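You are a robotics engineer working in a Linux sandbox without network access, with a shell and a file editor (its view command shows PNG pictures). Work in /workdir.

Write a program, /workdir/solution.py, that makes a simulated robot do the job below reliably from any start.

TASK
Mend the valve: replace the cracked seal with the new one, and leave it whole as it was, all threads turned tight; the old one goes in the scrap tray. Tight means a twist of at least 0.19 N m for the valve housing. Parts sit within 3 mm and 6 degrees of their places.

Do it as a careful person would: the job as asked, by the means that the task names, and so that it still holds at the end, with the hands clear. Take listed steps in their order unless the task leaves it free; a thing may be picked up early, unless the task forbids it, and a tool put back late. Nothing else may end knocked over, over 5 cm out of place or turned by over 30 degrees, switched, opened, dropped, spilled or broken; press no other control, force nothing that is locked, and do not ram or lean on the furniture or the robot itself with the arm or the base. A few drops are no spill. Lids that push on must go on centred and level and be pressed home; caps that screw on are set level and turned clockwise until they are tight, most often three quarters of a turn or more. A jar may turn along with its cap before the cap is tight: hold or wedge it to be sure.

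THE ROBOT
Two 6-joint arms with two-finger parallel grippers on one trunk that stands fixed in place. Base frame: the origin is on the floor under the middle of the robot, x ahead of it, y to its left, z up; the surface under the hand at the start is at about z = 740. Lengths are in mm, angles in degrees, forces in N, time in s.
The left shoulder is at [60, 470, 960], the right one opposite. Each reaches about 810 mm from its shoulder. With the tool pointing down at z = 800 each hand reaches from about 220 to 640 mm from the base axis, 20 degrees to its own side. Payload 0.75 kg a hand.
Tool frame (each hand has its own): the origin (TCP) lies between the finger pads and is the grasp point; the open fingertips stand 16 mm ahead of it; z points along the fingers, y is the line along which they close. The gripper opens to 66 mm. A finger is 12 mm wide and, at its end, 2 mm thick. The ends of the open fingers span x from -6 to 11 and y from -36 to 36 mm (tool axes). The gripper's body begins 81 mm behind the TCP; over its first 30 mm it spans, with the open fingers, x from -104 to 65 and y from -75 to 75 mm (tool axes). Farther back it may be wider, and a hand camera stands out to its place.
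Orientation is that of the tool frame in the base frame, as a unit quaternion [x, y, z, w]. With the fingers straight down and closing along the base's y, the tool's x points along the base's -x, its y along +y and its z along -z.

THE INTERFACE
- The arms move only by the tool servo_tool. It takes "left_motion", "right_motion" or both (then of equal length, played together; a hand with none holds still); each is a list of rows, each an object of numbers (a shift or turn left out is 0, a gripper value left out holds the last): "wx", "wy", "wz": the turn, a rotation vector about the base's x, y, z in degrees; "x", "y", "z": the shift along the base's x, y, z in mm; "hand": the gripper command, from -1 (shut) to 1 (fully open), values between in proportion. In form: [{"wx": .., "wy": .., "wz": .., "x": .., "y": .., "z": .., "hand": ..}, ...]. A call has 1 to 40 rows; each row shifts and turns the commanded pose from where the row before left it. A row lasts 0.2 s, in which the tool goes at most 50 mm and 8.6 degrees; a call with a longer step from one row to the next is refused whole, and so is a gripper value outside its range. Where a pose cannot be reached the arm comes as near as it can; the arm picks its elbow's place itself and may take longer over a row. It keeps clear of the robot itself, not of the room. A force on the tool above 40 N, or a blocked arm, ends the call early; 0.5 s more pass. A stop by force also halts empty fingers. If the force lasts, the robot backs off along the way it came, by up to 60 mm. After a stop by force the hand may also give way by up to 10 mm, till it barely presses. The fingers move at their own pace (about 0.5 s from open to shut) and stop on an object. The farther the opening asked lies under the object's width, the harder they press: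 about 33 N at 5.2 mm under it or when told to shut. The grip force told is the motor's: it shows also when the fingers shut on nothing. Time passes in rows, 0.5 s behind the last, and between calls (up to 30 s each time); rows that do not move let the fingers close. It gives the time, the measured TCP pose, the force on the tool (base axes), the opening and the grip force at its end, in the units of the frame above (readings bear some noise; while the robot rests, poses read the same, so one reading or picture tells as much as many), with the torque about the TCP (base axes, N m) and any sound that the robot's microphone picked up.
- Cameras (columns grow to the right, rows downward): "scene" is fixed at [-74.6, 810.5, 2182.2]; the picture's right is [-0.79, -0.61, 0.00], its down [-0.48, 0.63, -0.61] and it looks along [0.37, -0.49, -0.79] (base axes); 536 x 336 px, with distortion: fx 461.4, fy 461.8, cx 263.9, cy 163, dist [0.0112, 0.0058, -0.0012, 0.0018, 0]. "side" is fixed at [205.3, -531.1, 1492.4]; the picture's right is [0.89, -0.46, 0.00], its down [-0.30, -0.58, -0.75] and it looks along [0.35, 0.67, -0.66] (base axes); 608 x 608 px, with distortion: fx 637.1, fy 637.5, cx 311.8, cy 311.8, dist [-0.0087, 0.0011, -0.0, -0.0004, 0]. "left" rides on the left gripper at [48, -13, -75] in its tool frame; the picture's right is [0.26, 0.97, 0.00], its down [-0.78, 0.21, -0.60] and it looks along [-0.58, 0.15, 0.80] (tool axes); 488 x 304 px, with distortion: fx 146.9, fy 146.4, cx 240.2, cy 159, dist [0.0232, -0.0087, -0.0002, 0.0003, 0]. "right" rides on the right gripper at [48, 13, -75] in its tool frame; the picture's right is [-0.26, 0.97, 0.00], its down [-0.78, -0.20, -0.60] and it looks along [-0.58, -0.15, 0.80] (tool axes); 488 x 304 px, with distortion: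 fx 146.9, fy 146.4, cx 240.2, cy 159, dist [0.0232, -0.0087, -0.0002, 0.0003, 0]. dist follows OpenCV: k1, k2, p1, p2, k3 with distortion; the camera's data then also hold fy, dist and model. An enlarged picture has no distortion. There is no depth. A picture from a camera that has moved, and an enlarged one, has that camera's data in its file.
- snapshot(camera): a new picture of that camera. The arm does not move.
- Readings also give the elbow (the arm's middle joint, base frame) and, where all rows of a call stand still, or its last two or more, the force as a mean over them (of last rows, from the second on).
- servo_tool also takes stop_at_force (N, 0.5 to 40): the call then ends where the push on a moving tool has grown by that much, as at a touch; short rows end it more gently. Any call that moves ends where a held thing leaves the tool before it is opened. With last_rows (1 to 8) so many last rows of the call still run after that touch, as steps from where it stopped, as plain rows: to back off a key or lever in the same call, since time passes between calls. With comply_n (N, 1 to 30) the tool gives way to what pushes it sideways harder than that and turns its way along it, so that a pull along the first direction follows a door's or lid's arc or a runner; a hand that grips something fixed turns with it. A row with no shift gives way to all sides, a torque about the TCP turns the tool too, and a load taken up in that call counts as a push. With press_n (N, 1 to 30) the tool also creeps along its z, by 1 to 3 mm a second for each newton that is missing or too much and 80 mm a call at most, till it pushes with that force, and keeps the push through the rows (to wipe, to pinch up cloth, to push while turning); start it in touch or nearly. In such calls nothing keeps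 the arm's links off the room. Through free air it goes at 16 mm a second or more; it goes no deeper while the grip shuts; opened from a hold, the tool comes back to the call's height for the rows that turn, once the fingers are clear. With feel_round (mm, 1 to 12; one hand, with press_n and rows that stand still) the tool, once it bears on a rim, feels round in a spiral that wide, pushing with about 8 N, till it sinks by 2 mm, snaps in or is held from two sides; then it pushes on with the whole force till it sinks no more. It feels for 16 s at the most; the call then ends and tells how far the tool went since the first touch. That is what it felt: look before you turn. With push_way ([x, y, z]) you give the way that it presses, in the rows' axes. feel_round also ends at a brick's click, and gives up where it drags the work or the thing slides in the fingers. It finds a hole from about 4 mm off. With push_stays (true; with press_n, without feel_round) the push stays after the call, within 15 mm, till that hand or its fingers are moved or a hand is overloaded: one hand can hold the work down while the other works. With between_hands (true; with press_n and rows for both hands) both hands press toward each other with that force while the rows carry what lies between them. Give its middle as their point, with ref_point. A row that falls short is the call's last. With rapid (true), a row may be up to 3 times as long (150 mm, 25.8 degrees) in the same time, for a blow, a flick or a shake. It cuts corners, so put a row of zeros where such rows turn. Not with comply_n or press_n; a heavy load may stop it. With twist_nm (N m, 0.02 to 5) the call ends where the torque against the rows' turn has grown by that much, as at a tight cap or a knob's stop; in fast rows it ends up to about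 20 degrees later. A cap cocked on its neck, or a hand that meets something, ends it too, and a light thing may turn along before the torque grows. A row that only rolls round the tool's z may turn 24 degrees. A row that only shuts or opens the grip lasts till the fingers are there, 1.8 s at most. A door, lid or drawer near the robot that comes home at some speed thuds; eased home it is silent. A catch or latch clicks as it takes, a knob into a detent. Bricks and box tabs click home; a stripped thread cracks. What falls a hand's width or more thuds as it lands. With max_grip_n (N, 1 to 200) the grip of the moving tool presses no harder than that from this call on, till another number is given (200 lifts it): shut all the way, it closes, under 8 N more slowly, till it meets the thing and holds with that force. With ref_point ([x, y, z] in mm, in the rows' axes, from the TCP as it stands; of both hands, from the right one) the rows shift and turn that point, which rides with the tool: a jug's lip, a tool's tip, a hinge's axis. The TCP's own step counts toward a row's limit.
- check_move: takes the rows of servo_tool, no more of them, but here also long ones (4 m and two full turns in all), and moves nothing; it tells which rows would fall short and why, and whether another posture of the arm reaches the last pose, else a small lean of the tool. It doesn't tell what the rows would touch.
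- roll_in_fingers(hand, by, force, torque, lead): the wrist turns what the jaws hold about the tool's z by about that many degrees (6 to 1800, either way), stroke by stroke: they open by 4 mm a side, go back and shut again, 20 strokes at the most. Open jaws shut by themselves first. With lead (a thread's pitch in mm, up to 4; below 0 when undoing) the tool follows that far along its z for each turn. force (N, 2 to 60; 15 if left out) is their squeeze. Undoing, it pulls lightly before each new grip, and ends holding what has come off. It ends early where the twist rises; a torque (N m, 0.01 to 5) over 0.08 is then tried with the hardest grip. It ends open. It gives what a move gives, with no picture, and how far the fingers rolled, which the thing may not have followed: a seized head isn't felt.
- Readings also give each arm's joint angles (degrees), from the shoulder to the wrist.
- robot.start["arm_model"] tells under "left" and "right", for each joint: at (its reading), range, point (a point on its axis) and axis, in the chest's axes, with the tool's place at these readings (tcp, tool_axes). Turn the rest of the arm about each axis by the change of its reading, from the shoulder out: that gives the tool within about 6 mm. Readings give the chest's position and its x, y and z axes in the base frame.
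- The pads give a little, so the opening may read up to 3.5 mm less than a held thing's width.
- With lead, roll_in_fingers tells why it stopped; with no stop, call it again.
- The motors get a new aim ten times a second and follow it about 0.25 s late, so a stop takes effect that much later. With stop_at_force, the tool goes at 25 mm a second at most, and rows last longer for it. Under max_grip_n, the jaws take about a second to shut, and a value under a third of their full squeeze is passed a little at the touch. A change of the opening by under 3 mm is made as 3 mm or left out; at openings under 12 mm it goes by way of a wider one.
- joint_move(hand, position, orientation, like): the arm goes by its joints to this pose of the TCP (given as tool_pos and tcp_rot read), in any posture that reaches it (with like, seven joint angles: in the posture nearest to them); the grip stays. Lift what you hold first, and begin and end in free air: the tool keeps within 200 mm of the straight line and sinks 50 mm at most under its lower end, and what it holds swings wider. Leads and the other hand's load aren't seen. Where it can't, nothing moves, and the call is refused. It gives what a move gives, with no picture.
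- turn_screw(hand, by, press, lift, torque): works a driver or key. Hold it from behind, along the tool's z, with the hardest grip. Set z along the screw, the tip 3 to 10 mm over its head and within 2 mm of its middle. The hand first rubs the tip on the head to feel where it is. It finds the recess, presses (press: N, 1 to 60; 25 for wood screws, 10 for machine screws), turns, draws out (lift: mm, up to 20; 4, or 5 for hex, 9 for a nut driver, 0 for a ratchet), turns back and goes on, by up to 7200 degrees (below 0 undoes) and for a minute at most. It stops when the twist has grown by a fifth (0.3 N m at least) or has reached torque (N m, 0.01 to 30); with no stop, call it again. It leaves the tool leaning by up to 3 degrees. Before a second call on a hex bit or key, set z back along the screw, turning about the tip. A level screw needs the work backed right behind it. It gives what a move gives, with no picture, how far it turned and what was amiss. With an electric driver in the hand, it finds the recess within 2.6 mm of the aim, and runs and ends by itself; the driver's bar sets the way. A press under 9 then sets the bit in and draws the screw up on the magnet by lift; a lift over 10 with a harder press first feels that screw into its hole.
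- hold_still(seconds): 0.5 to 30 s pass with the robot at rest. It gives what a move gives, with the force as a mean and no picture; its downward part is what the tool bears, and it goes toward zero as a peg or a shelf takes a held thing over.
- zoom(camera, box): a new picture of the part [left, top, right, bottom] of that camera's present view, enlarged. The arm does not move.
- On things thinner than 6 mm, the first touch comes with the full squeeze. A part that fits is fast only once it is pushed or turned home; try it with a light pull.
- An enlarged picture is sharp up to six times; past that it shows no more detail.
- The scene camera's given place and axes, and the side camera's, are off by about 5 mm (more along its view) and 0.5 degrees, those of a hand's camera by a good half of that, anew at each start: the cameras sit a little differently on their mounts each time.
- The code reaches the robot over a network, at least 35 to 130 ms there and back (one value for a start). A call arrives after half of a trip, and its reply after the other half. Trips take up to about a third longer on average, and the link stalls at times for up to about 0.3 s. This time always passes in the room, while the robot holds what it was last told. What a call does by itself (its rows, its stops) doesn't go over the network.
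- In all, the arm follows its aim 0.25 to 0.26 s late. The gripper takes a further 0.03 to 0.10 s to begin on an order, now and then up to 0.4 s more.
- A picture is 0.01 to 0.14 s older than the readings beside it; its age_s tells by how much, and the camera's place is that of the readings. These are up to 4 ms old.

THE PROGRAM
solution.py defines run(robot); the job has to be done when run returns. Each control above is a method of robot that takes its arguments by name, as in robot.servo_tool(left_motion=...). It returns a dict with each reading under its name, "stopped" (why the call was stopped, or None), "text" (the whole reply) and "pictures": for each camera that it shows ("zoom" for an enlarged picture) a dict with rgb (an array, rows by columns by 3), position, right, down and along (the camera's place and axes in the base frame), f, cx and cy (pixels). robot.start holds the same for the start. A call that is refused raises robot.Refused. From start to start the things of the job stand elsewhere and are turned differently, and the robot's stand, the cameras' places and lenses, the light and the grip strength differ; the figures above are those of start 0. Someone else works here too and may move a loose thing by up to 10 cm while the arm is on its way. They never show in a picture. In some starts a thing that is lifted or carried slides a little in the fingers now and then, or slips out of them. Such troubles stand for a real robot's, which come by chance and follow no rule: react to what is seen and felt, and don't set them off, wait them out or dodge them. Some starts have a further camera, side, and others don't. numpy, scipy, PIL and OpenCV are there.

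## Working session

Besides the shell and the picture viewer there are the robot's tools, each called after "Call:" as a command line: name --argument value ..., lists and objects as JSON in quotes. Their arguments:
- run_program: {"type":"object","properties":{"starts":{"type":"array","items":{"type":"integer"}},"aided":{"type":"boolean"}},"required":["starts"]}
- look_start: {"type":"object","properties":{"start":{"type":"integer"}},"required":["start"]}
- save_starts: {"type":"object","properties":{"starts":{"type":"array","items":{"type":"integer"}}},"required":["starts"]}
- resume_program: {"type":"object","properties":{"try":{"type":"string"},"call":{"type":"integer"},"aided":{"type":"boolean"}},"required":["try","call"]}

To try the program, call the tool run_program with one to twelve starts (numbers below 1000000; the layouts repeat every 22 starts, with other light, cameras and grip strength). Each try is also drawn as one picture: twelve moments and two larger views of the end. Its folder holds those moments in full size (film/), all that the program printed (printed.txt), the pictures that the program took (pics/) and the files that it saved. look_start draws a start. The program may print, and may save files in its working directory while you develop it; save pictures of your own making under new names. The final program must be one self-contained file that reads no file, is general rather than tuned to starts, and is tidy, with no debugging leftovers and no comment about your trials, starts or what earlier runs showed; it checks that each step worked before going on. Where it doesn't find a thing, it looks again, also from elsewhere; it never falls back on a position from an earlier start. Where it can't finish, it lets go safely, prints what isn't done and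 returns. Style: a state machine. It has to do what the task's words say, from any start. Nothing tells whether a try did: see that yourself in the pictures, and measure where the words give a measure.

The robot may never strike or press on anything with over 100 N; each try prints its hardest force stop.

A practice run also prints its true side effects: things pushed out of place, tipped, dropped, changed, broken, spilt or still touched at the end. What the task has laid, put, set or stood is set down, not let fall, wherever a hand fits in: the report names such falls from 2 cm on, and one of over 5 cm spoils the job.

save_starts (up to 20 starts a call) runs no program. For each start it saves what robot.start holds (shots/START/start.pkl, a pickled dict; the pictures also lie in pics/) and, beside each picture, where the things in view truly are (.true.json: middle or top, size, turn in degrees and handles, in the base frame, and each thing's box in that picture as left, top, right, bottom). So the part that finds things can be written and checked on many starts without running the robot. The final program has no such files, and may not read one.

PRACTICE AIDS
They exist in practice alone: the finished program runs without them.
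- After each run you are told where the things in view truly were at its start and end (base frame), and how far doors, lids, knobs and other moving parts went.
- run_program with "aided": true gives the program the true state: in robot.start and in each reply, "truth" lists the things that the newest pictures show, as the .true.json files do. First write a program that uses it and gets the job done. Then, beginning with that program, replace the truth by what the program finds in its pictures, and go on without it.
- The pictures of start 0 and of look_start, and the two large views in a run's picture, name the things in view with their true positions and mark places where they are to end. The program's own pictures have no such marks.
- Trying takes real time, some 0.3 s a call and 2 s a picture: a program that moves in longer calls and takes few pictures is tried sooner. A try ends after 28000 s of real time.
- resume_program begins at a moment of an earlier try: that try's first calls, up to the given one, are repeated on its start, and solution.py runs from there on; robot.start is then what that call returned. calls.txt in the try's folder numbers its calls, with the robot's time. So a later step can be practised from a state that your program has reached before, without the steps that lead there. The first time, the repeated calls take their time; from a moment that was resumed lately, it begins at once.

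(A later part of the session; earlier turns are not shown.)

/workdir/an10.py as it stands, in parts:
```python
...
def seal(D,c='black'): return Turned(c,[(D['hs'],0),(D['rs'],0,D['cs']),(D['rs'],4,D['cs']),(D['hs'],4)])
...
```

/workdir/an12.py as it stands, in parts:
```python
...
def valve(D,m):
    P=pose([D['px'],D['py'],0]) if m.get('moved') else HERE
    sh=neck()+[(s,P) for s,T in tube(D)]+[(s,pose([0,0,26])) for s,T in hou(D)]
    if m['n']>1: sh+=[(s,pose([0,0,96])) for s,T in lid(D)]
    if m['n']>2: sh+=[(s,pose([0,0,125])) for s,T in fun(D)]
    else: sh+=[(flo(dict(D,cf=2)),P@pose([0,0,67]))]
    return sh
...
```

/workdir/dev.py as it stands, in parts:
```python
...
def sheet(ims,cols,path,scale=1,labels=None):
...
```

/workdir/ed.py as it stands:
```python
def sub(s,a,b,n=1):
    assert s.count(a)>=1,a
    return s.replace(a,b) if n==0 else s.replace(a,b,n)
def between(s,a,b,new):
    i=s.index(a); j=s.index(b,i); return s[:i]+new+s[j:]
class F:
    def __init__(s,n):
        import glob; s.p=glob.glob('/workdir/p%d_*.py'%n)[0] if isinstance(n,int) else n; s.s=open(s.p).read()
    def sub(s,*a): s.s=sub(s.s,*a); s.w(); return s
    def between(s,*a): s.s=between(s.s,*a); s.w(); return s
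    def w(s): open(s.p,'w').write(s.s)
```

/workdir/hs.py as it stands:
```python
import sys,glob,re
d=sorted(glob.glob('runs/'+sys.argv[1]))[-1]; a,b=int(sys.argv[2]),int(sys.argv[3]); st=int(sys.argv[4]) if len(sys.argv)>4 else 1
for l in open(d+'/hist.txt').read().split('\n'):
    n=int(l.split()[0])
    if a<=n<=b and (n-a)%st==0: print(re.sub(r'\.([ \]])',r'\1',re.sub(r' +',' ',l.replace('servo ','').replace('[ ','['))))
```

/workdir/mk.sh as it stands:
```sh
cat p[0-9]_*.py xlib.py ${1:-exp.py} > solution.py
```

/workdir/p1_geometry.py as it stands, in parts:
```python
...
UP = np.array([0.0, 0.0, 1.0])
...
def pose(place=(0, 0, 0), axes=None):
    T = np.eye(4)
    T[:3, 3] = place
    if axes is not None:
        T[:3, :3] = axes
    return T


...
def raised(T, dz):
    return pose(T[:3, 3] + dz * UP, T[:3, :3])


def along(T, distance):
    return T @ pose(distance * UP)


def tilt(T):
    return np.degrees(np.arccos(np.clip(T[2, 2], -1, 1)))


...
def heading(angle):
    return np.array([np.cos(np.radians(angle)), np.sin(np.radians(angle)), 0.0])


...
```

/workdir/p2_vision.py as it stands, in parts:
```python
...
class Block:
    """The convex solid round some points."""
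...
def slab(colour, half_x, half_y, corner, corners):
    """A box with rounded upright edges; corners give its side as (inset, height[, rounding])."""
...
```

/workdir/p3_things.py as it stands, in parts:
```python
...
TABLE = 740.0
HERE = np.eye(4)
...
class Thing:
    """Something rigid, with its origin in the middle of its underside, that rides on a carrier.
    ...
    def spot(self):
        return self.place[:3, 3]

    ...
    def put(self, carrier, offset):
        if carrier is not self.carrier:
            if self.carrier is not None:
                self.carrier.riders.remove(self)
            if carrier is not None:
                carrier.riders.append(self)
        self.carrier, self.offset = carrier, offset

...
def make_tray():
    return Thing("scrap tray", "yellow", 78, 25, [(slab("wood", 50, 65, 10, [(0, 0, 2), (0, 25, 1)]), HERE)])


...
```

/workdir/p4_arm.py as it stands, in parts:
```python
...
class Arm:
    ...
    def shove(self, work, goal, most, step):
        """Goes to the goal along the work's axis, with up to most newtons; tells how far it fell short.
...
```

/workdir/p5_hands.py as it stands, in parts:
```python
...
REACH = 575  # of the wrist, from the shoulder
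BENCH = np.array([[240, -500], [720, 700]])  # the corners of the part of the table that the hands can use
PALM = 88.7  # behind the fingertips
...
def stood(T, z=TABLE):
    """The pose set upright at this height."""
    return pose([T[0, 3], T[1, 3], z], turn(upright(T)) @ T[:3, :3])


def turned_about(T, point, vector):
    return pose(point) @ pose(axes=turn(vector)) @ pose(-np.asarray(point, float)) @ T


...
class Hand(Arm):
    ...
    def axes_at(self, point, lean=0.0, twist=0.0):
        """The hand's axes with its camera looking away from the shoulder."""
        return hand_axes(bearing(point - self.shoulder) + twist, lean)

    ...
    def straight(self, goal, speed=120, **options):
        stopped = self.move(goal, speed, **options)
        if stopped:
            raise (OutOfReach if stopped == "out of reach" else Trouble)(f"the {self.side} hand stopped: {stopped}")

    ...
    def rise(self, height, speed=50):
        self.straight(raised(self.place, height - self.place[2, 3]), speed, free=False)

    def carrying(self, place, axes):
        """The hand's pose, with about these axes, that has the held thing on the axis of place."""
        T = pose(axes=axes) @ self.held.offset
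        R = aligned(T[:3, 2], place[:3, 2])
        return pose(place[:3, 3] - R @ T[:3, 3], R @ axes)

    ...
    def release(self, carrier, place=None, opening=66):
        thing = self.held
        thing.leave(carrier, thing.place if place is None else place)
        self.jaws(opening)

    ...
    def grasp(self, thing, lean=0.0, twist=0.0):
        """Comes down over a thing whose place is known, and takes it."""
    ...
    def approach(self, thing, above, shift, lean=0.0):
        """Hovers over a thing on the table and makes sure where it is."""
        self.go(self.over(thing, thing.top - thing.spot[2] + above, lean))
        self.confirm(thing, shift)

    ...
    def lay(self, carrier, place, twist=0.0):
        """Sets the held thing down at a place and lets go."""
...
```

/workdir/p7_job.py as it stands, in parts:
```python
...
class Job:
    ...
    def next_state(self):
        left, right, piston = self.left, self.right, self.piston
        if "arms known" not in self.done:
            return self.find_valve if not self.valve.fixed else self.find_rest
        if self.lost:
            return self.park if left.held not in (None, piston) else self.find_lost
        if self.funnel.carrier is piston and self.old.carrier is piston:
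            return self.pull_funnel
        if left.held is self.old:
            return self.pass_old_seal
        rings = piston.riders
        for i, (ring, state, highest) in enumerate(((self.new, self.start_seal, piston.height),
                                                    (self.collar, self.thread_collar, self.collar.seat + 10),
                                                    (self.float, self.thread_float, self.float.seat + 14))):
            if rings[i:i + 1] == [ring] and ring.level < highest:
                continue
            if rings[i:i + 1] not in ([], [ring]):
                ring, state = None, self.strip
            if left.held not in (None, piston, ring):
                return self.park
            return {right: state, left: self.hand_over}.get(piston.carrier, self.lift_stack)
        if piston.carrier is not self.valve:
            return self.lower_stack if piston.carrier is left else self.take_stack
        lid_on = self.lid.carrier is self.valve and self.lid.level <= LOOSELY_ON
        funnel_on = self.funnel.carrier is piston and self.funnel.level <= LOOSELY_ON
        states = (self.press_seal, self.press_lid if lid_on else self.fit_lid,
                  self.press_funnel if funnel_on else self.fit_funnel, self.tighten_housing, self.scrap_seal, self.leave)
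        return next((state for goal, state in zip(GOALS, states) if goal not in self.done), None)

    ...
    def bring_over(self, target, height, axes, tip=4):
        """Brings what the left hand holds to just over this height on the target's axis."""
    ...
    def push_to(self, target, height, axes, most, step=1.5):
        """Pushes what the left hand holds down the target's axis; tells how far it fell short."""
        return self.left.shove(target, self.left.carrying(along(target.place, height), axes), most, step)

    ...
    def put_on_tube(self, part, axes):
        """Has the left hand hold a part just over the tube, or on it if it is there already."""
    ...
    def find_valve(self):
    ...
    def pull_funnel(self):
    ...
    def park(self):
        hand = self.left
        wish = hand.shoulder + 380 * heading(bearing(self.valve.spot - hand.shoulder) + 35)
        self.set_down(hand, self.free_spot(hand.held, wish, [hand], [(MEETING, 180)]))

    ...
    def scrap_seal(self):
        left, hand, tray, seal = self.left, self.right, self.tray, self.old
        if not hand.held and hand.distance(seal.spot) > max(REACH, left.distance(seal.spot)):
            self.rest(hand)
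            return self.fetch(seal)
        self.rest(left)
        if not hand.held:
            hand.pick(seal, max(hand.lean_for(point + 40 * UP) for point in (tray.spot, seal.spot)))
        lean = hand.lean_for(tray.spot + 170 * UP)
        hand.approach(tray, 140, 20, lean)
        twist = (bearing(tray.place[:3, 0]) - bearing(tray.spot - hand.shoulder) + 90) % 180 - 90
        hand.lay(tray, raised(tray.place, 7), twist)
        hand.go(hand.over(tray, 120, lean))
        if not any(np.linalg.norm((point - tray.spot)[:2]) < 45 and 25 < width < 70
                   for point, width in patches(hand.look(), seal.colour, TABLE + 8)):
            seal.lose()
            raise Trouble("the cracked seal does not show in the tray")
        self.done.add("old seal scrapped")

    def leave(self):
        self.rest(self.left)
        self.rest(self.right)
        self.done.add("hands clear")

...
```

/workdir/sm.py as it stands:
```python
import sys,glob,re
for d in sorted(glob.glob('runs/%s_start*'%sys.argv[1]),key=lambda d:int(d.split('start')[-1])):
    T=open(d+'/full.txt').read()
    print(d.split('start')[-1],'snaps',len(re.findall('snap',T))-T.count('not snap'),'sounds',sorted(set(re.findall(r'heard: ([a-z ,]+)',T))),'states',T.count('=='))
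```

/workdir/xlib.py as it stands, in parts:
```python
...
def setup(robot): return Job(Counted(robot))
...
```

```bash
cd /workdir && python3 sm.py 082; awk '/== fit_lid/{p=1} /== fit_funnel/{p=0} p' runs/082_start32/full.txt | cut -c1-130; grep -B12 -A8 "passed its limit" runs/082_start39/full.txt | cut -c1-130; awk '/== scrap_seal/{p=1} p' runs/082_start20/full.txt | cut -c1-130; ls runs/082_start21/pics | sed -n '1,400p' | grep -v json | awk -F_ '$1>545 && $1<560'
```

```text
7 snaps 2 sounds ['pop', 'snap'] states 31
20 snaps 2 sounds ['pop', 'snap'] states 31
21 snaps 2 sounds ['pop', 'snap'] states 41
22 snaps 2 sounds ['pop', 'snap'] states 28
23 snaps 2 sounds ['pop', 'snap'] states 31
25 snaps 2 sounds ['pop', 'snap'] states 28
27 snaps 0 sounds ['pop'] states 36
30 snaps 2 sounds ['pop', 'snap'] states 28
32 snaps 2 sounds ['pop', 'snap'] states 33
33 snaps 2 sounds ['pop', 'snap'] states 28
35 snaps 2 sounds ['pop', 'snap'] states 28
39 snaps 2 sounds ['pop', 'snap'] states 28
== fit_lid call 420 t 868.4
   #58 l lid 0.61 n147 [ 0.7 -0.  -0.6 -0.9 -0.3] err [ 5.   1.5 -0.6] tilt 1.0/0
   #59 l lid 0.67 n201 [-0.2 -0.1 -0.1 -0.2 -0.2] err [ 4.6  1.5 -0.1] tilt 0.3/0
   close lid at [ 2.8 -0.   8.8] -> [2.5 0.2 8.9] w 57.5 F [-2.8 -0.2 -2.2] [-0.6 -0.7 -0.1]
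   #60 l lid 0.83 n268 [-0.   0.2  0.4  0.  -0.3] err [9.  4.6 1.1] tilt 0.3/1
   #61 l valve 0.78 n193 [-0.3 -0.4 -1.9 -0.3 -0.1] err [ 8.8  3.6 -1.9] tilt 0.3/0
   shove 14 calls, short 31.8 F [-3.9  0.5 -2.5] work moved [0. 0. 0.]
   shove 13 calls, short 31.7 F [-7.3  2.1 -2.1] work moved [0. 0. 0.]
   shove 12 calls, short 31.3 F [-10.1   5.   -5.1] work moved [0. 0. 0.]
   shove 12 calls, short 31.1 F [-5.8  3.3 -7.6] work moved [0. 0. 0.]
   shove 13 calls, short 31.2 F [ 0.2  0.2 -2.6] work moved [0. 0. 0.]
   shove 12 calls, short 31.1 F [-11.6   3.3  -3.6] work moved [0. 0. 0.]
   shove 12 calls, short 31.0 F [-1.5  0.  -2.3] work moved [0. 0. 0.]
TROUBLE fit_lid call 557 the lid does not go in ['ease_in']
== recover call 557 t 1038.3
   shove 7 calls, short -0.9 F [ 9.7 -3.7  2.7] work moved [0. 0. 0.]
== fit_lid call 567 t 1049.0
   #62 l lid 0.38 n125 [-0.4  0.6 -0.6 -0.7 -2.2] err [10.2  4.5 -0.3] tilt 1.0/16
   #63 l lid 0.65 n182 [-3.2  1.1  1.6  4.7 13.5] err [9.9 4.1 1.6] tilt 15.7/16
   #64 l valve 0.76 n181 [ 0.1 -0.2 -1.3 -0.2  0.1] err [ 9.4  3.8 -1.3] tilt 0.2/0
   shove 16 calls, short 31.4 F [-6.7  1.7 -4.8] work moved [0. 0. 0.]
   shove 13 calls, short 31.0 F [ 6.1 -1.6  1.8] work moved [0. 0. 0.]
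   shove 26 calls, short 1.3 F [-1.   0.1 -4. ] work moved [0. 0. 0.]
   #65 l valve 0.86 n197 [ 0.7 -0.5 -1.5 -0.4  0.2] err [10.2  3.6 -1.5] tilt 0.4/0
   gauge lid True 98.0 err [9.3 3.7 1. ] tilt 0.0/0
== press_lid call 647 t 1139.2
   #66 l valve 0.84 n282 [-0.2 -0.4 -1.3 -0.3  0.2] err [ 9.3  3.7 -1.3] tilt 0.4/0
   ! call 662 servo_tool ['heard: snap']  
   shove 10 calls, short 6.4 F [ 2.2 -1.9 -1.3] work moved [0. 0. 0.]
== park call 131 t 356.0
   #28 l collar 0.88 n282 [ 0.2  0.5 -0.1  0.4 -0.1] err [10.3  1.3  0.7] tilt 0.3/0
   #29 l collar 0.88 n253 [0.1 0.4 0.2 0.2 0.2] err [9.9 1.5 0.2] tilt 0.3/0
== strip call 141 t 385.0
   #30 l piston 0.88 n206 [ 0.1  0.1  0.1  0.1 -0.1] err [5.3 2.6 0.3] tilt 0.7/1
   close cracked seal at [ 2.  -0.5  0.2] -> [ 2.  -0.7  0.1] w 48.3 F [ 5.4 -4.1  1.7] [ 2.9 -2.4  0.6]
   shove 9 calls, short -0.6 F [-2.4  2.  -3.2] work moved [ 0.1 -1.3 -0.5]
   #31 l piston 0.89 n205 [ 0.2 -0.7  0.3 -0.3 -0.1] err [4.9 1.5 0. ] tilt 0.5/1
   gauge cracked seal True 27.9 err [ 5.1  1.7 -0.1] tilt 0.5/0
== strip call 163 t 430.4
   #32 l piston 0.88 n210 [-0.1  0.3 -0.7  0.   0.1] err [ 4.8  1.8 -0.6] tilt 0.5/1
   close cracked seal at [-0.6  0.7 -3.6] -> [-0.7  0.8 -3.7] w 47.1 F [-4.1  3.2 -3.4] [ 1.1 -0.6  0.6]
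   ! call 213 servo_tool  stopped in row 2 (left hand): the force on the tool passed its limit at 40 N (the readings 
   shove 50 calls, short -49.0 F [-3.   1.5 -0.4] work moved [ -1.8  -3.9 -24.6]
   #33 l cracked seal 0.96 n272 [-0.8  0.4  0.2 -0.3 -0.1] err [ 5.1  2.  -0.1] tilt 4.9/5
== pass_old_seal call 224 t 502.4
   #34 l cracked seal 0.90 n267 [ 0.  -0.6  0.2 -0.1 -0. ] err [3.7 2.9 0.3] tilt 0.2/1
   #35 l cracked seal 0.64 n196 [ 0.1  0.1  0.6 -0.  -0.1] err [3.6 2.6 0.6] tilt 0.1/0
== start_seal call 234 t 529.1
   #36 l stand 0.82 n195 [-2.   1.2  1.5 -0.3 -0.1] err [3.9 0.8 2. ] tilt 0.3/0
   #37 l new seal 0.74 n153 [-0.5  0.4  1.8 -0.2 -0.2] err [3.9 0.8 1.8] tilt 0.2/0
== scrap_seal call 547 t 1041.6
   #71 r cracked seal 0.89 n217 [ 6.8 -4.1  8.6 -0.6 -1.3] err [-0.3  0.9  8.6] tilt 1.5/0
   #72 r cracked seal 0.91 n285 [ 0.3 -0.1  0.1 -0.5 -1. ] err [-1.4 -1.6  0.1] tilt 1.1/0
   close cracked seal at [-0.3  1.2 -0.1] -> [-0.1  0.7  0. ] w 44.5 F [0.9 1.3 1.5] [-3.5 -6.6  1.2]
   ! call 560 servo_tool  stopped in row 5 (right hand): the held thing left the tool; the commanded pose is now the 
TROUBLE scrap_seal call 560 the cracked seal has slipped out of the right hand ['approach', 'go', 'straight']
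== recover call 560 t 1070.2
== find_lost call 566 t 1079.7
   #73 r cracked seal 0.33 n4 [118.  268.8 -51.7  -0.1  -0.1] err [132.7 247.5   6.4] tilt 1.2/0
   #74 r cracked seal 0.92 n125 [-18.1  23.  -54.4   0.3  -1.1] err [-3.3  1.6  3.7] tilt 1.3/0
== scrap_seal call 570 t 1083.8
   #75 r cracked seal 0.90 n209 [ 1.1 -2.6  0.9 -0.5 -0.8] err [-2.5 -1.5  0.9] tilt 0.9/0
   #76 r cracked seal 0.91 n283 [ 0.1 -0.4  0.1 -0.3 -0.7] err [-2.8 -1.8  0.1] tilt 0.7/0
   close cracked seal at [-1.3  0.2 -0.2] -> [-0.9  0.3 -0.1] w 46.4 F [0.7 2.1 1.1] [6.5 9.2 1.5]
   #77 r scrap tray 0.89 n58 [ 4.2 -9.5 -2.6 -1.   0.2] err [-3.2 -2.4 -2.1] tilt 1.0/0
== leave call 594 t 1132.5
553_zoom.png
554_zoom.png
556_zoom.png
```

```bash
cd /workdir && python3 hs.py 082_start39 170 220 2 | cut -c1-110; ls runs/082_start21/pics | grep -v json | sort -n | awk -F_ '$1>535 && $1<570' | tr '\n' ' '; tail -5 runs/082_start21/calls.txt; python3 hs.py 082_start20 552 561 | cut -d'|' -f2
```

```text
170 t444.5 [359.1 125.6 213.9] F[6 -5 2] w66.0 | [361.4 110.6 172.4] F[0 -0 0] w30.6
172 t449.0 [358.2 126.7 207.7] F[1 -1 1] w47.1 | [361.5 110.6 172.4] F[-0 1 -1] w30.6
174 t452.4 [357.1 127 209.4] F[-4 4 -10] w47.1 | [360.5 110.9 174.1] F[0 3 1] w30.6
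176 t454.4 [356.7 127.1 209.9] F[12 -14 -8] w47.1 | [360.3 111 174.5] F[2 9 2] w30.6
178 t456.5 [357.2 126.4 211.9] F[-1 0 -24] w47.1 | [360.4 110.6 176 ] F[1 4 11] w30.6
180 t458.5 [358.2 125.8 219.2] F[ 4 -2 -23] w47.1 | [361.7 110 175.9] F[1 1 13] w30.6
182 t460.7 [358.1 124.5 231.8] F[-4 2 -24] w47.1 | [361.5 110.2 175.4] F[2 6 12] w30.6
184 t462.8 [357.9 125.3 235.7] F[13 -16 -15] w47.1 | [361.2 110.2 175.6] F[2 6 9] w30.6
186 t464.8 [357.9 125.5 236 ] F[11 -12 -21] w47.1 | [361.1 109.8 174.8] F[3 6 13] w30.6
188 t466.8 [359.6 123.9 236.9] F[22 -25 -15] w47.1 | [362.3 108.2 170.7] F[1 3 14] w30.6
190 t468.8 [359.7 124.4 237.8] F[14 -18 -21] w47.1 | [362.2 107.8 165.4] F[1 -1 15] w30.6
192 t470.8 [359.7 123.7 243.2] F[ 6 -7 -25] w47.1 | [362.1 107 163.4] F[2 4 13] w30.6
194 t472.8 [359.7 123.7 248.1] F[ 7 -7 -26] w47.1 | [361.8 107.1 162.4] F[0 1 13] w30.6
196 t474.8 [359.9 123.6 249.5] F[12 -12 -26] w47.1 | [362 106.8 161.9] F[1 2 14] w30.6
198 t476.8 [359.9 123.4 250.7] F[13 -14 -22] w47.1 | [362 106.6 161.4] F[3 4 14] w30.6
200 t478.9 [360.1 123.5 252 ] F[10 -12 -24] w47.1 | [361.7 106.5 160.8] F[2 3 14] w30.6
202 t480.9 [359.6 123.4 253.1] F[15 -17 -20] w47.1 | [361.4 106.6 160.5] F[-0 0 15] w30.6
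204 t482.9 [359.6 123.8 254 ] F[12 -15 -23] w47.1 | [361.3 106.6 160.2] F[0 1 14] w30.6
206 t484.9 [359.8 123.9 255.4] F[17 -19 -18] w47.1 | [361.4 106.6 160 ] F[0 -1 14] w30.6
208 t486.9 [359.7 123.9 256.3] F[23 -24 -15] w47.1 | [360.9 106.7 159.8] F[-0 -0 15] w30.6
210 t488.9 [359.3 123.9 257 ] F[19 -21 -19] w47.1 | [360.7 106.7 159.6] F[-1 0 15] w30.6
212 t490.9 [357.6 125 259.2] F[ 8 -9 -25] w47.1 | [359.4 107.3 159.5] F[-1 -1 17] w30.6
214 t493.3 [358.4 125.2 261.9] F[ 2 -4 -18] w47.1 | [360.3 107.8 161.2] F[-2 -5 11] w30.6
216 t495.4 [358 125.6 263 ] F[13 -16 -18] w47.1 | [360.1 108.2 161.7] F[1 1 12] w30.6
218 t497.4 [358.4 124.9 267.5] F[ 6 -8 -23] w47.1 | [360.3 108 161.4] F[1 1 17] w30.6
220 t499.4 [357 125.8 269.9] F[15 -16 -19] w47.1 | [359.3 108.5 160.7] F[0 3 12] w30.6
553_zoom.png 554_zoom.png 556_zoom.png 1060 1706.8 s zoom
1061 1707.3 s zoom
1062 1707.5 s zoom
1063 1708.5 s zoom
1064 1715.6 s servo_tool
 [340.5 -9.8 23.9] F[-4 -7 0] w65.7
 [339.8 -8.2 23.9] F[3 3 2] w65.7
 [340.3 -7.9 23.8] F[4 7 1] w65.7
 [340.1 -7 18.5] F[1 1 2] w65.7
 [340.3 -7.4 18.6] F[-4 -7 1] w44.5
 [338.8 -8.7 33 ] F[11 17 -3] w44.5
 [338.2 -10.3 52.4] F[7 11 -2] w44.5
 [366.2 -52.6 74.6] F[7 8 1] w24.7
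 [365.8 -52.7 75.1] F[-6 -9 -1] w5.7
```

```bash
cd /workdir && ls runs/082_start21/pics | grep -v json | sort -n | tr '\n' ' ' | cut -c1-1500; echo; sed -n '548,557p' runs/082_start21/calls.txt; awk '/== scrap_seal/{p=1} p' runs/082_start21/full.txt | head -12 | cut -c1-130
```

```text
000_left.png 000_right.png 000_scene.png 000_side.png 004_zoom.png 005_zoom.png 007_left.png 008_zoom.png 011_zoom.png 013_zoom.png 016_zoom.png 018_zoom.png 021_left.png 022_zoom.png 027_right.png 028_zoom.png 030_right.png 031_zoom.png 037_zoom.png 049_zoom.png 050_zoom.png 054_zoom.png 062_zoom.png 066_zoom.png 085_zoom.png 086_zoom.png 090_zoom.png 092_zoom.png 095_zoom.png 103_zoom.png 110_zoom.png 115_zoom.png 122_zoom.png 126_zoom.png 135_zoom.png 140_zoom.png 147_zoom.png 150_zoom.png 158_zoom.png 163_zoom.png 169_zoom.png 173_zoom.png 189_zoom.png 190_zoom.png 192_zoom.png 223_zoom.png 229_zoom.png 235_zoom.png 238_zoom.png 240_zoom.png 242_zoom.png 256_zoom.png 257_zoom.png 281_zoom.png 283_zoom.png 291_zoom.png 292_zoom.png 333_zoom.png 334_zoom.png 337_zoom.png 340_zoom.png 349_zoom.png 350_zoom.png 365_zoom.png 366_zoom.png 368_zoom.png 385_zoom.png 386_zoom.png 387_zoom.png 401_zoom.png 433_zoom.png 434_zoom.png 437_zoom.png 439_zoom.png 452_zoom.png 453_zoom.png 490_zoom.png 491_zoom.png 493_zoom.png 516_zoom.png 518_zoom.png 525_zoom.png 526_zoom.png 553_zoom.png 554_zoom.png 556_zoom.png 576_zoom.png 587_zoom.png 589_zoom.png 597_zoom.png 605_right.png 614_right.png 615_zoom.png 616_zoom.png 617_zoom.png 618_zoom.png 620_right.png 621_zoom.png 622_zoom.png 624_right.png 625_zoom.png 626_zoom.png 627_zoom.png 628_zoom.png 630_right.png 631_zoom.png 632_zoom.png 633_zoom.png 634_zoom.png 636_right.png 637_zoom.png 638_zoom.png 639_zoom.png 640_zoom.png 642_righ

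548 1083.5 s servo_tool
549 1086.2 s servo_tool
550 1088.6 s servo_tool
551 1090.0 s servo_tool
552 1092.4 s servo_tool
553 1094.0 s servo_tool
554 1096.7 s servo_tool
555 1096.8 s snapshot
556 1098.0 s servo_tool
557 1099.7 s servo_tool
== scrap_seal call 534 t 1048.2
   #70 r cracked seal 0.94 n234 [ 5.6 -3.9  8.3 -0.4 -1. ] err [17.9 -2.4  8.3] tilt 1.1/0
   #71 r cracked seal 0.93 n299 [ 0.3 -0.2 -0.1 -0.4 -0.6] err [16.5 -3.9 -0.1] tilt 0.7/0
   close cracked seal at [1.2 0.7 0.4] -> [0.4 1.1 0.5] w 46.0 F [ 2.9  4.3 -0.5] [ 1.5  2.1 -0.1]
   #72 r scrap tray 0.98 n95 [ 4.4  1.1  3.2 -0.4  0.4] err [22.8 -6.2  3.7] tilt 0.6/0
TROUBLE scrap_seal call 555 the cracked seal does not show in the tray []
== recover call 555 t 1096.7
== find_lost call 561 t 1105.3
   #73 r cracked seal 0.00 n0 [ 20.1 507.7  -7.    0.   -0. ] err [ 41.7 503.7  -4. ] tilt 0.0/0
   #74 r cracked seal 0.31 n5 [ 37.9 685.1  -6.6   0.6  -4.6] err [ 59.3 680.9  -3.7] tilt 3.9/0
   #75 r cracked seal 0.00 n0 [  2.3 -83.7  -7.    0.   -0. ] err [ 23.8 -87.7  -4. ] tilt 0.0/0
   #76 r cracked seal 0.17 n4 [ 19.3 445.2  -4.9   1.1   0.9] err [ 40.9 441.2  -1.9] tilt 1.2/0
```

```bash
cd /workdir && python3 - <<'E'
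from dev import *
import json
fs=['runs/082_start21/pics/605_right.png']+[sorted(glob.glob('runs/082_start%d/pics/*_right.png'%s))[-1] for s in (25,33)]
ims=[cv2.imread(f)[...,::-1].copy() for f in fs]
sheet(ims,3,'pics/a.png',1,[f[5:] for f in fs])
for f,im in zip(fs,ims):
    hsv=cv2.cvtColor(cv2.GaussianBlur(im.astype(np.float32),(0,0),0.6),cv2.COLOR_RGB2HSV); print(np.percentile(hsv[...,2],[5,20,60]))
E
```

```text
[ 22.17  36.68 169.03]
[  9.18  19.5  118.48]
[ 16.08  27.09 132.3 ]
```

View /workdir/pics/a.png

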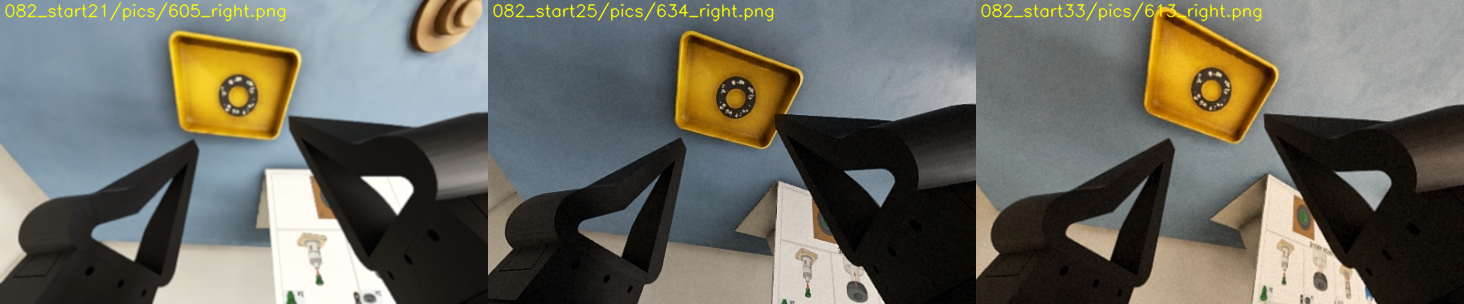

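```bash
cd /workdir && cat > e4.py <<'E'
from ed import *
f=F(3)
f.sub('''    return Thing("scrap tray", "yellow", 78, 25, [(slab("wood", 50, 65, 10, [(0, 0, 2), (0, 25, 1)]), HERE)])
''','''    p = slab("wood", 50, 65, 10, [(0, 0, 2), (0, 25, 1)]).points
    floor_and_walls = (p[:, 2] < 4, p[:, 0] < 0, p[:, 0] > 0, p[:, 1] < 0, p[:, 1] > 0)
    return Thing("scrap tray", "yellow", 78, 25, [(Block("wood", p[part]), HERE) for part in floor_and_walls])
''')
f=F(7)
f.between('''        hand.lay(tray, raised(tray.place, 7), twist)
''','''        self.done.add("old seal scrapped")''','''        hand.lay(tray, raised(tray.place, 10), twist)
        seal.leave(tray, stood(seal.place, TABLE + 4))
        hand.approach(seal, 70, 12, lean)
''')
f=F(5)
f.sub("BENCH = np.array([[240, -500], [720, 700]])","BENCH = np.array([[200, -600], [720, 800]])")
E
python3 e4.py
cat > exp.py <<'E'
def test(robot):
    j=setup(robot); L=j.left; R=j.right; valve=j.valve; DEV['quiet']=True; lid=j.lid
    j.find_valve()
    j.done.add('arms known'); j.pull_funnel(); j.park()
    L.approach(valve,29,5,j.lean); L.grasp(j.piston,j.lean); L.shove(valve,raised(L.place,12),35,3)
    axes=L.axes_at(valve.spot,j.lean)
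    j.push_to(valve,29,axes,8); L.release(valve,along(valve.place,29)); j.lid.put(valve,pose(97*UP)); L.rise(valve.top+25)
    j.put_on_tube(j.lid,axes); L.shove(valve,raised(L.place,45),6,4)
    z=lambda: lid.spot[2]-TABLE
    out=[]; k=int(valve.spot[0]*7)%3
    for i in range(9):
        t0=tilt(lid.offset); j.bring_over(valve,135,axes); out.append('(%.0f)'%(tilt(lid.offset)-t0))
        axis=pose(1.5*heading(i*137))@valve.place
        goal=L.carrying(along(axis,121),axes)
        if L.shove(valve,goal,5,2)>3:
            k=(k+1)%3; o='%s%.0f'%('ABC'[k],z()); here=L.place; p=lid.spot+6*UP
            if k==0:
                L.straight(raised(turned_about(here,p,24*UP),-2.5),30,free=False); o+='>%.0f'%z()
                goal=turned_about(goal,p,24*UP)
            elif k==1:
                L.straight(raised(here,3),20,free=False); L.straight(raised(turned_about(here,p,11*UP),3),20,free=False)
                goal=turned_about(goal,p,11*UP)
            else:
                for a in range(0,450,90): L.straight(raised(turned_about(here,p,4*heading(a)),-2.5),40,free=False)
                o+='>%.0f'%z()
            o+=' PASS' if L.shove(valve,goal,5,2)<3 else ' fail'
            out.append(o)
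        else: out.append('-')
        L.shove(valve,raised(L.place,142-z()),6,4)
    print('>>',' '.join(out))
E
sh mk.sh
```

```text
(no output)
```

Call:
run_program --starts '[32,4,7,18,12,15,9]' --aided true

```text
start 32: the program ran to its end; ended at 616 s after 451 calls; force stops 0; side effects: fv lid is still touched; picture: runs/083_start32/film.png
truly, at the start (base frame, mm): valve piston middle [470.0, 310.0, 822.0], turned -90.0 degrees; new seal middle [451.0, -19.0, 762.0], turned -58.0 degrees; backing collar middle [470.0, 310.0, 799.0], turned -90.0 degrees; valve housing middle [470.0, 310.0, 804.0], turned -90.0 degrees; housing lid middle [470.0, 310.0, 845.0], turned -90.0 degrees; overflow funnel middle [470.0, 310.0, 884.0], turned -90.0 degrees; cracked seal middle [470.0, 310.0, 789.0], turned -90.0 degrees; scrap top [470.0, -180.0, 744.0], turned -90.0 degrees; scrap tray middle [470.0, -180.0, 752.0], turned -90.0 degrees
truly, at the end (base frame, mm): valve piston middle [469.0, 310.0, 822.0], turned -61.0 degrees; new seal middle [451.0, -19.0, 762.0], turned -58.0 degrees; backing collar middle [468.0, 310.0, 800.0], turned -61.0 degrees; valve float middle [468.0, 311.0, 820.0], turned -61.0 degrees; valve housing middle [470.0, 310.0, 804.0], turned -90.0 degrees; housing lid middle [475.0, 310.0, 895.0], turned -97.0 degrees; overflow funnel middle [428.0, 568.0, 759.0], turned -58.0 degrees; cracked seal middle [470.0, 310.0, 790.0], turned -61.0 degrees; scrap top [470.0, -180.0, 744.0], turned -90.0 degrees; leaflet middle [667.0, 205.0, 873.0], turned -106.0 degrees; scrap tray middle [470.0, -180.0, 752.0], turned -90.0 degrees; seal stand middle [451.0, -19.0, 753.0], turned -58.0 degrees
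>> (-1) B128 fail (-9) C140>140 fail (2) A128>128 fail (0) B128 fail (-1) - (2) C128>127 fail (-7) A127>127 fail (-7) B141 PASS (16) -
END ok

start 4: the program ran to its end; ended at 354 s after 252 calls; force stops 1, the hardest at 40 N; side effects: fv lid is still touched; picture: runs/083_start4/film.png
truly, at the start (base frame, mm): valve piston middle [520.0, 310.0, 822.0], turned -90.0 degrees; new seal middle [493.0, 149.0, 762.0], turned -58.0 degrees; valve housing middle [520.0, 310.0, 804.0], turned -90.0 degrees; housing lid middle [520.0, 310.0, 845.0], turned -90.0 degrees; overflow funnel middle [520.0, 310.0, 884.0], turned -90.0 degrees; cracked seal middle [520.0, 310.0, 789.0], turned -90.0 degrees; scrap top [520.0, -180.0, 744.0], turned -90.0 degrees; seal stand middle [493.0, 149.0, 753.0], turned -58.0 degrees; scrap tray middle [520.0, -180.0, 752.0], turned -90.0 degrees
truly, at the end (base frame, mm): valve piston middle [524.0, 308.0, 827.0], turned -92.0 degrees; new seal middle [493.0, 149.0, 762.0], turned -58.0 degrees; backing collar middle [522.0, 309.0, 804.0], turned -94.0 degrees; valve float middle [522.0, 309.0, 824.0], turned -91.0 degrees; valve housing middle [520.0, 310.0, 804.0], turned -90.0 degrees; housing lid middle [529.0, 306.0, 882.0], turned -94.0 degrees; overflow funnel middle [439.0, 582.0, 759.0], turned -57.0 degrees; cracked seal middle [521.0, 309.0, 794.0], turned -91.0 degrees; scrap top [520.0, -180.0, 744.0], turned -90.0 degrees; leaflet middle [718.0, 254.0, 873.0], turned -102.0 degrees; seal stand middle [493.0, 149.0, 753.0], turned -58.0 degrees; scrap tray middle [520.0, -180.0, 752.0], turned -90.0 degrees
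END Trouble('the left hand stopped: stopped in row 6 (left hand): the force on the tool passed its limit at 40 N (the readings are from after the stop); the commanded pose is now the measured one')

start 7: the program ran to its end; ended at 350 s after 223 calls; force stops 1, the hardest at 40 N; side effects: fv lid is still touched; picture: runs/083_start7/film.png
truly, at the start (base frame, mm): valve piston middle [570.0, 260.0, 822.0], turned -90.0 degrees; new seal middle [466.0, -18.0, 762.0], turned -128.0 degrees; valve housing middle [570.0, 260.0, 804.0], turned -90.0 degrees; housing lid middle [570.0, 260.0, 845.0], turned -90.0 degrees; overflow funnel middle [570.0, 260.0, 884.0], turned -90.0 degrees; scrap top [570.0, -230.0, 744.0], turned -90.0 degrees; seal stand middle [466.0, -18.0, 753.0], turned -128.0 degrees; scrap tray middle [570.0, -230.0, 752.0], turned -90.0 degrees; leaflet middle [741.0, -8.0, 873.0], turned -91.0 degrees
truly, at the end (base frame, mm): valve piston middle [575.0, 257.0, 847.0], turned -91.0 degrees; new seal middle [466.0, -18.0, 762.0], turned -128.0 degrees; valve float middle [574.0, 258.0, 845.0], turned -91.0 degrees; valve housing middle [570.0, 260.0, 804.0], turned -90.0 degrees; housing lid middle [590.0, 251.0, 898.0], turned -96.0 degrees; overflow funnel middle [425.0, 552.0, 759.0], turned -58.0 degrees; cracked seal middle [567.0, 262.0, 815.0], turned -91.0 degrees; scrap top [570.0, -230.0, 744.0], turned -90.0 degrees; leaflet middle [741.0, -8.0, 873.0], turned -91.0 degrees; scrap tray middle [570.0, -230.0, 752.0], turned -90.0 degrees; seal stand middle [466.0, -18.0, 753.0], turned -128.0 degrees
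END Trouble('the left hand stopped: stopped in row 6 (left hand): the force on the tool passed its limit at 40 N (the readings are from after the stop); the commanded pose is now the measured one')

start 18: the program ran to its end; ended at 213 s after 121 calls; force stops 1, the hardest at 40 N; side effects: fv lid is still touched; picture: runs/083_start18/film.png
truly, at the start (base frame, mm): valve piston middle [520.0, 310.0, 822.0], turned -90.0 degrees; new seal middle [491.0, 124.0, 762.0], turned -97.0 degrees; backing collar middle [520.0, 310.0, 799.0], turned -90.0 degrees; valve housing middle [520.0, 310.0, 804.0], turned -90.0 degrees; housing lid middle [520.0, 310.0, 845.0], turned -90.0 degrees; overflow funnel middle [520.0, 310.0, 884.0], turned -90.0 degrees; cracked seal middle [520.0, 310.0, 789.0], turned -90.0 degrees; scrap top [520.0, -180.0, 744.0], turned -90.0 degrees; seal stand middle [491.0, 124.0, 753.0], turned -97.0 degrees; scrap tray middle [520.0, -180.0, 752.0], turned -90.0 degrees
truly, at the end (base frame, mm): valve piston middle [524.0, 309.0, 841.0], turned -90.0 degrees; new seal middle [491.0, 124.0, 762.0], turned -97.0 degrees; backing collar middle [520.0, 310.0, 818.0], turned -90.0 degrees; valve float middle [523.0, 310.0, 842.0], turned -90.0 degrees; valve housing middle [520.0, 310.0, 804.0], turned -90.0 degrees; housing lid middle [538.0, 304.0, 896.0], turned -91.0 degrees; overflow funnel middle [409.0, 577.0, 759.0], turned -54.0 degrees; cracked seal middle [518.0, 311.0, 808.0], turned -90.0 degrees; scrap top [520.0, -180.0, 744.0], turned -90.0 degrees; leaflet middle [748.0, 252.0, 873.0], turned -91.0 degrees; seal stand middle [491.0, 124.0, 753.0], turned -97.0 degrees; scrap tray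 middle [520.0, -180.0, 752.0], turned -90.0 degrees
END Trouble('the left hand stopped: stopped in row 6 (left hand): the force on the tool passed its limit at 40 N (the readings are from after the stop); the commanded pose is now the measured one')

start 12: the program ran to its end; ended at 214 s after 113 calls; force stops 1, the hardest at 40 N; side effects: fv lid is still touched; picture: runs/083_start12/film.png
truly, at the start (base frame, mm): valve piston middle [520.0, 260.0, 822.0], turned -90.0 degrees; new seal middle [519.0, -58.0, 762.0], turned -79.0 degrees; valve housing middle [520.0, 260.0, 804.0], turned -90.0 degrees; housing lid middle [520.0, 260.0, 845.0], turned -90.0 degrees; overflow funnel middle [520.0, 260.0, 884.0], turned -90.0 degrees; scrap top [520.0, -230.0, 744.0], turned -90.0 degrees; seal stand middle [519.0, -58.0, 753.0], turned -79.0 degrees; scrap tray middle [520.0, -230.0, 752.0], turned -90.0 degrees
truly, at the end (base frame, mm): valve piston middle [523.0, 258.0, 838.0], turned -91.0 degrees; new seal middle [519.0, -58.0, 762.0], turned -79.0 degrees; valve float middle [522.0, 259.0, 836.0], turned -91.0 degrees; valve housing middle [520.0, 260.0, 804.0], turned -90.0 degrees; housing lid middle [536.0, 252.0, 894.0], turned -98.0 degrees; overflow funnel middle [424.0, 540.0, 759.0], turned -60.0 degrees; scrap top [520.0, -230.0, 744.0], turned -90.0 degrees; leaflet middle [753.0, 117.0, 873.0], turned -109.0 degrees; scrap tray middle [520.0, -230.0, 752.0], turned -90.0 degrees; seal stand middle [519.0, -58.0, 753.0], turned -79.0 degrees
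END Trouble('the left hand stopped: stopped in row 6 (left hand): the force on the tool passed its limit at 40 N (the readings are from after the stop); the commanded pose is now the measured one')

start 15: the program ran to its end; ended at 267 s after 160 calls; force stops 1, the hardest at 40 N; side effects: fv lid is still touched; picture: runs/083_start15/film.png
truly, at the start (base frame, mm): valve piston middle [570.0, 310.0, 822.0], turned -90.0 degrees; new seal middle [603.0, 35.0, 762.0], turned -88.0 degrees; valve housing middle [570.0, 310.0, 804.0], turned -90.0 degrees; housing lid middle [570.0, 310.0, 845.0], turned -90.0 degrees; overflow funnel middle [570.0, 310.0, 884.0], turned -90.0 degrees; cracked seal middle [570.0, 310.0, 789.0], turned -90.0 degrees; scrap top [570.0, -180.0, 744.0], turned -90.0 degrees; seal stand middle [603.0, 35.0, 753.0], turned -88.0 degrees
truly, at the end (base frame, mm): valve piston middle [574.0, 309.0, 846.0], turned -80.0 degrees; new seal middle [603.0, 35.0, 762.0], turned -88.0 degrees; valve float middle [573.0, 309.0, 843.0], turned -70.0 degrees; valve housing middle [570.0, 310.0, 804.0], turned -90.0 degrees; housing lid middle [587.0, 305.0, 896.0], turned -91.0 degrees; overflow funnel middle [415.0, 593.0, 759.0], turned -55.0 degrees; cracked seal middle [568.0, 311.0, 813.0], turned -80.0 degrees; scrap top [570.0, -180.0, 744.0], turned -90.0 degrees; leaflet middle [855.0, 244.0, 873.0], turned -90.0 degrees; seal stand middle [603.0, 35.0, 753.0], turned -88.0 degrees; scrap tray middle [570.0, -180.0, 752.0], turned -90.0 degrees
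END Trouble('the left hand stopped: stopped in row 9 (left hand): the force on the tool passed its limit at 40 N (the readings are from after the stop); the commanded pose is now the measured one')

start 9: the program ran to its end; ended at 486 s after 336 calls; force stops 0; side effects: fv lid is still touched; picture: runs/083_start9/film.png
truly, at the start (base frame, mm): valve piston middle [520.0, 360.0, 822.0], turned -90.0 degrees; new seal middle [435.0, 167.0, 762.0], turned -58.0 degrees; valve housing middle [520.0, 360.0, 804.0], turned -90.0 degrees; housing lid middle [520.0, 360.0, 845.0], turned -90.0 degrees; overflow funnel middle [520.0, 360.0, 884.0], turned -90.0 degrees; cracked seal middle [520.0, 360.0, 789.0], turned -90.0 degrees; scrap top [520.0, -130.0, 744.0], turned -90.0 degrees; seal stand middle [435.0, 167.0, 753.0], turned -58.0 degrees; scrap tray middle [520.0, -130.0, 752.0], turned -90.0 degrees
truly, at the end (base frame, mm): valve piston middle [519.0, 360.0, 839.0], turned -90.0 degrees; new seal middle [435.0, 167.0, 762.0], turned -58.0 degrees; valve float middle [519.0, 360.0, 836.0], turned -90.0 degrees; valve housing middle [520.0, 360.0, 804.0], turned -90.0 degrees; housing lid middle [522.0, 359.0, 889.0], turned -90.0 degrees; overflow funnel middle [414.0, 612.0, 759.0], turned -50.0 degrees; cracked seal middle [518.0, 360.0, 806.0], turned -90.0 degrees; scrap top [520.0, -130.0, 744.0], turned -90.0 degrees; leaflet middle [760.0, 267.0, 873.0], turned -98.0 degrees; seal stand middle [435.0, 167.0, 753.0], turned -58.0 degrees; scrap tray middle [520.0, -130.0, 752.0], turned -90.0 degrees
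END Trouble('the lid has slipped out of the left hand')
```

```bash
cd /workdir && for s in 7 20 21 22 23 25 30 32 33 35 39; do echo -n "$s: "; awk '/== fit_lid/{p=1} /== press_funnel/{p=0} p' runs/082_start$s/full.txt | grep -E "shove|==|close" | awk '/==/{printf "%s ",$2} /shove/{printf "%s/%s ",$2,$5} /close/{printf "(%s %s %s) ",$4,$5,$6}'; echo; done; for s in 4 7 18 12 15 9; do echo "== $s"; python3 hs.py 083_start$s 0 999 | tail -32 | awk '{print $5}' | tr -d ']' | tr '\n' ' '; echo; done
```

```text
7: fit_lid ([0.4 1.1 8.5]) 35/0.4 press_lid 12/6.4 fit_funnel ([ 1.7 -0.6) 18/1.1 
20: fit_lid ([0.9 0.6 9.) 32/0.8 press_lid 7/5.0 fit_funnel ([ 0.2 -0.5) 20/0.5 
21: fit_lid ([-0.3 -0.4 7.8]) 28/0.4 press_lid 11/5.4 fit_funnel ([-0.3 0.2 22.7]) 13/-0.1 
22: fit_lid ([0.2 1.3 7.8]) 20/0.3 press_lid 8/5.7 fit_funnel ([ 0.7 -0.6) 15/0.4 
23: fit_lid recover find_lost fit_lid ([-0.8 0.3 8.6]) 26/0.3 press_lid 8/5.4 fit_funnel ([-0.1 0.5 22.2]) 13/0.4 
25: fit_lid ([-0.6 -0.8 9.2]) 25/-0.3 press_lid 10/4.7 fit_funnel ([ 0.1 -0.3) 17/0.8 
30: fit_lid ([-1.2 -0.1 6.9]) 23/0.4 press_lid 14/4.5 fit_funnel ([-0.3 -0.5 22.5]) 14/0.4 
32: fit_lid ([ 2.8 -0.) 14/31.8 13/31.7 12/31.3 12/31.1 13/31.2 12/31.1 12/31.0 recover 7/-0.9 fit_lid 16/31.4 13/31.0 26/1.3 press_lid 10/6.4 fit_funnel ([ 0.2 -0.2) 17/1.1 
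33: fit_lid ([ 0.2 -0.6) 23/0.2 press_lid 10/3.8 fit_funnel ([ 0.2 0.2) 11/0.3 
35: fit_lid ([-0.3 1.2 8.7]) 24/-0.2 press_lid 9/4.9 fit_funnel ([-0.4 0.5 23.2]) 16/0.3 
39: fit_lid ([-0.2 0.4 7.9]) 31/1.1 press_lid 13/5.3 fit_funnel ([ 0.5 0.2) 13/0.2 
== 4
159.4 159.2 159.3 159.1 158.5 158.1 158 158 157.4 157 156.7 155.6 155.4 154.9 154.2 154.1 153.9 153.9 153.9 154.2 154.4 154.9 154.8 153.9 154.9 155.4 156 155.9 156.1 154.3 158.5 155.5 
== 7
157.1 155.7 154.5 149.7 147.8 147.4 147.5 147.6 147.6 147.5 147.5 147.7 147.4 147 146.1 143.2 144.4 146.8 143.7 142.8 139.8 139.8 142.8 147.2 149.7 155.5 157.8 160 160.9 161 167.8 169.4 
== 18
162.2 162.4 162.8 161.9 158.9 157.8 157.3 157.4 157.4 157.3 157.1 156.9 156.6 156.4 161.5 158.8 156.2 156.5 156.4 156.4 156.3 156.3 156.2 156.1 155.9 160.5 162.6 166.1 166.6 167.1 174.8 172.9 
== 12
157.5 163.3 164.1 165.9 166 171.3 174.6 165.6 161.2 161.4 161.6 161.9 162.1 159.8 156.7 155.7 153.1 150.6 148.5 146.1 143.4 143.2 146.3 149.6 153.1 156.9 162.2 164.1 164.9 164.8 171.3 168.6 
== 15
160.2 160.4 158.2 157.3 154.5 153.2 150.6 150.1 148.4 148.3 148.3 148.4 148.4 148.3 148.3 148 148.9 149.6 149.5 149.5 149.4 149.4 149.5 149.4 149.1 151 155.5 158.5 165 165.6 169.8 167.5 
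== 9
132.7 133.1 135.3 140 143.2 147.7 152.1 154.9 154.4 160.1 150.5 152.4 144.5 143.8 144.4 144.5 144.3 144.4 144.4 144.5 144.4 144.4 143.9 144.3 144.2 143.9 142.6 141.7 140.8 140.5 140.1 140 
```

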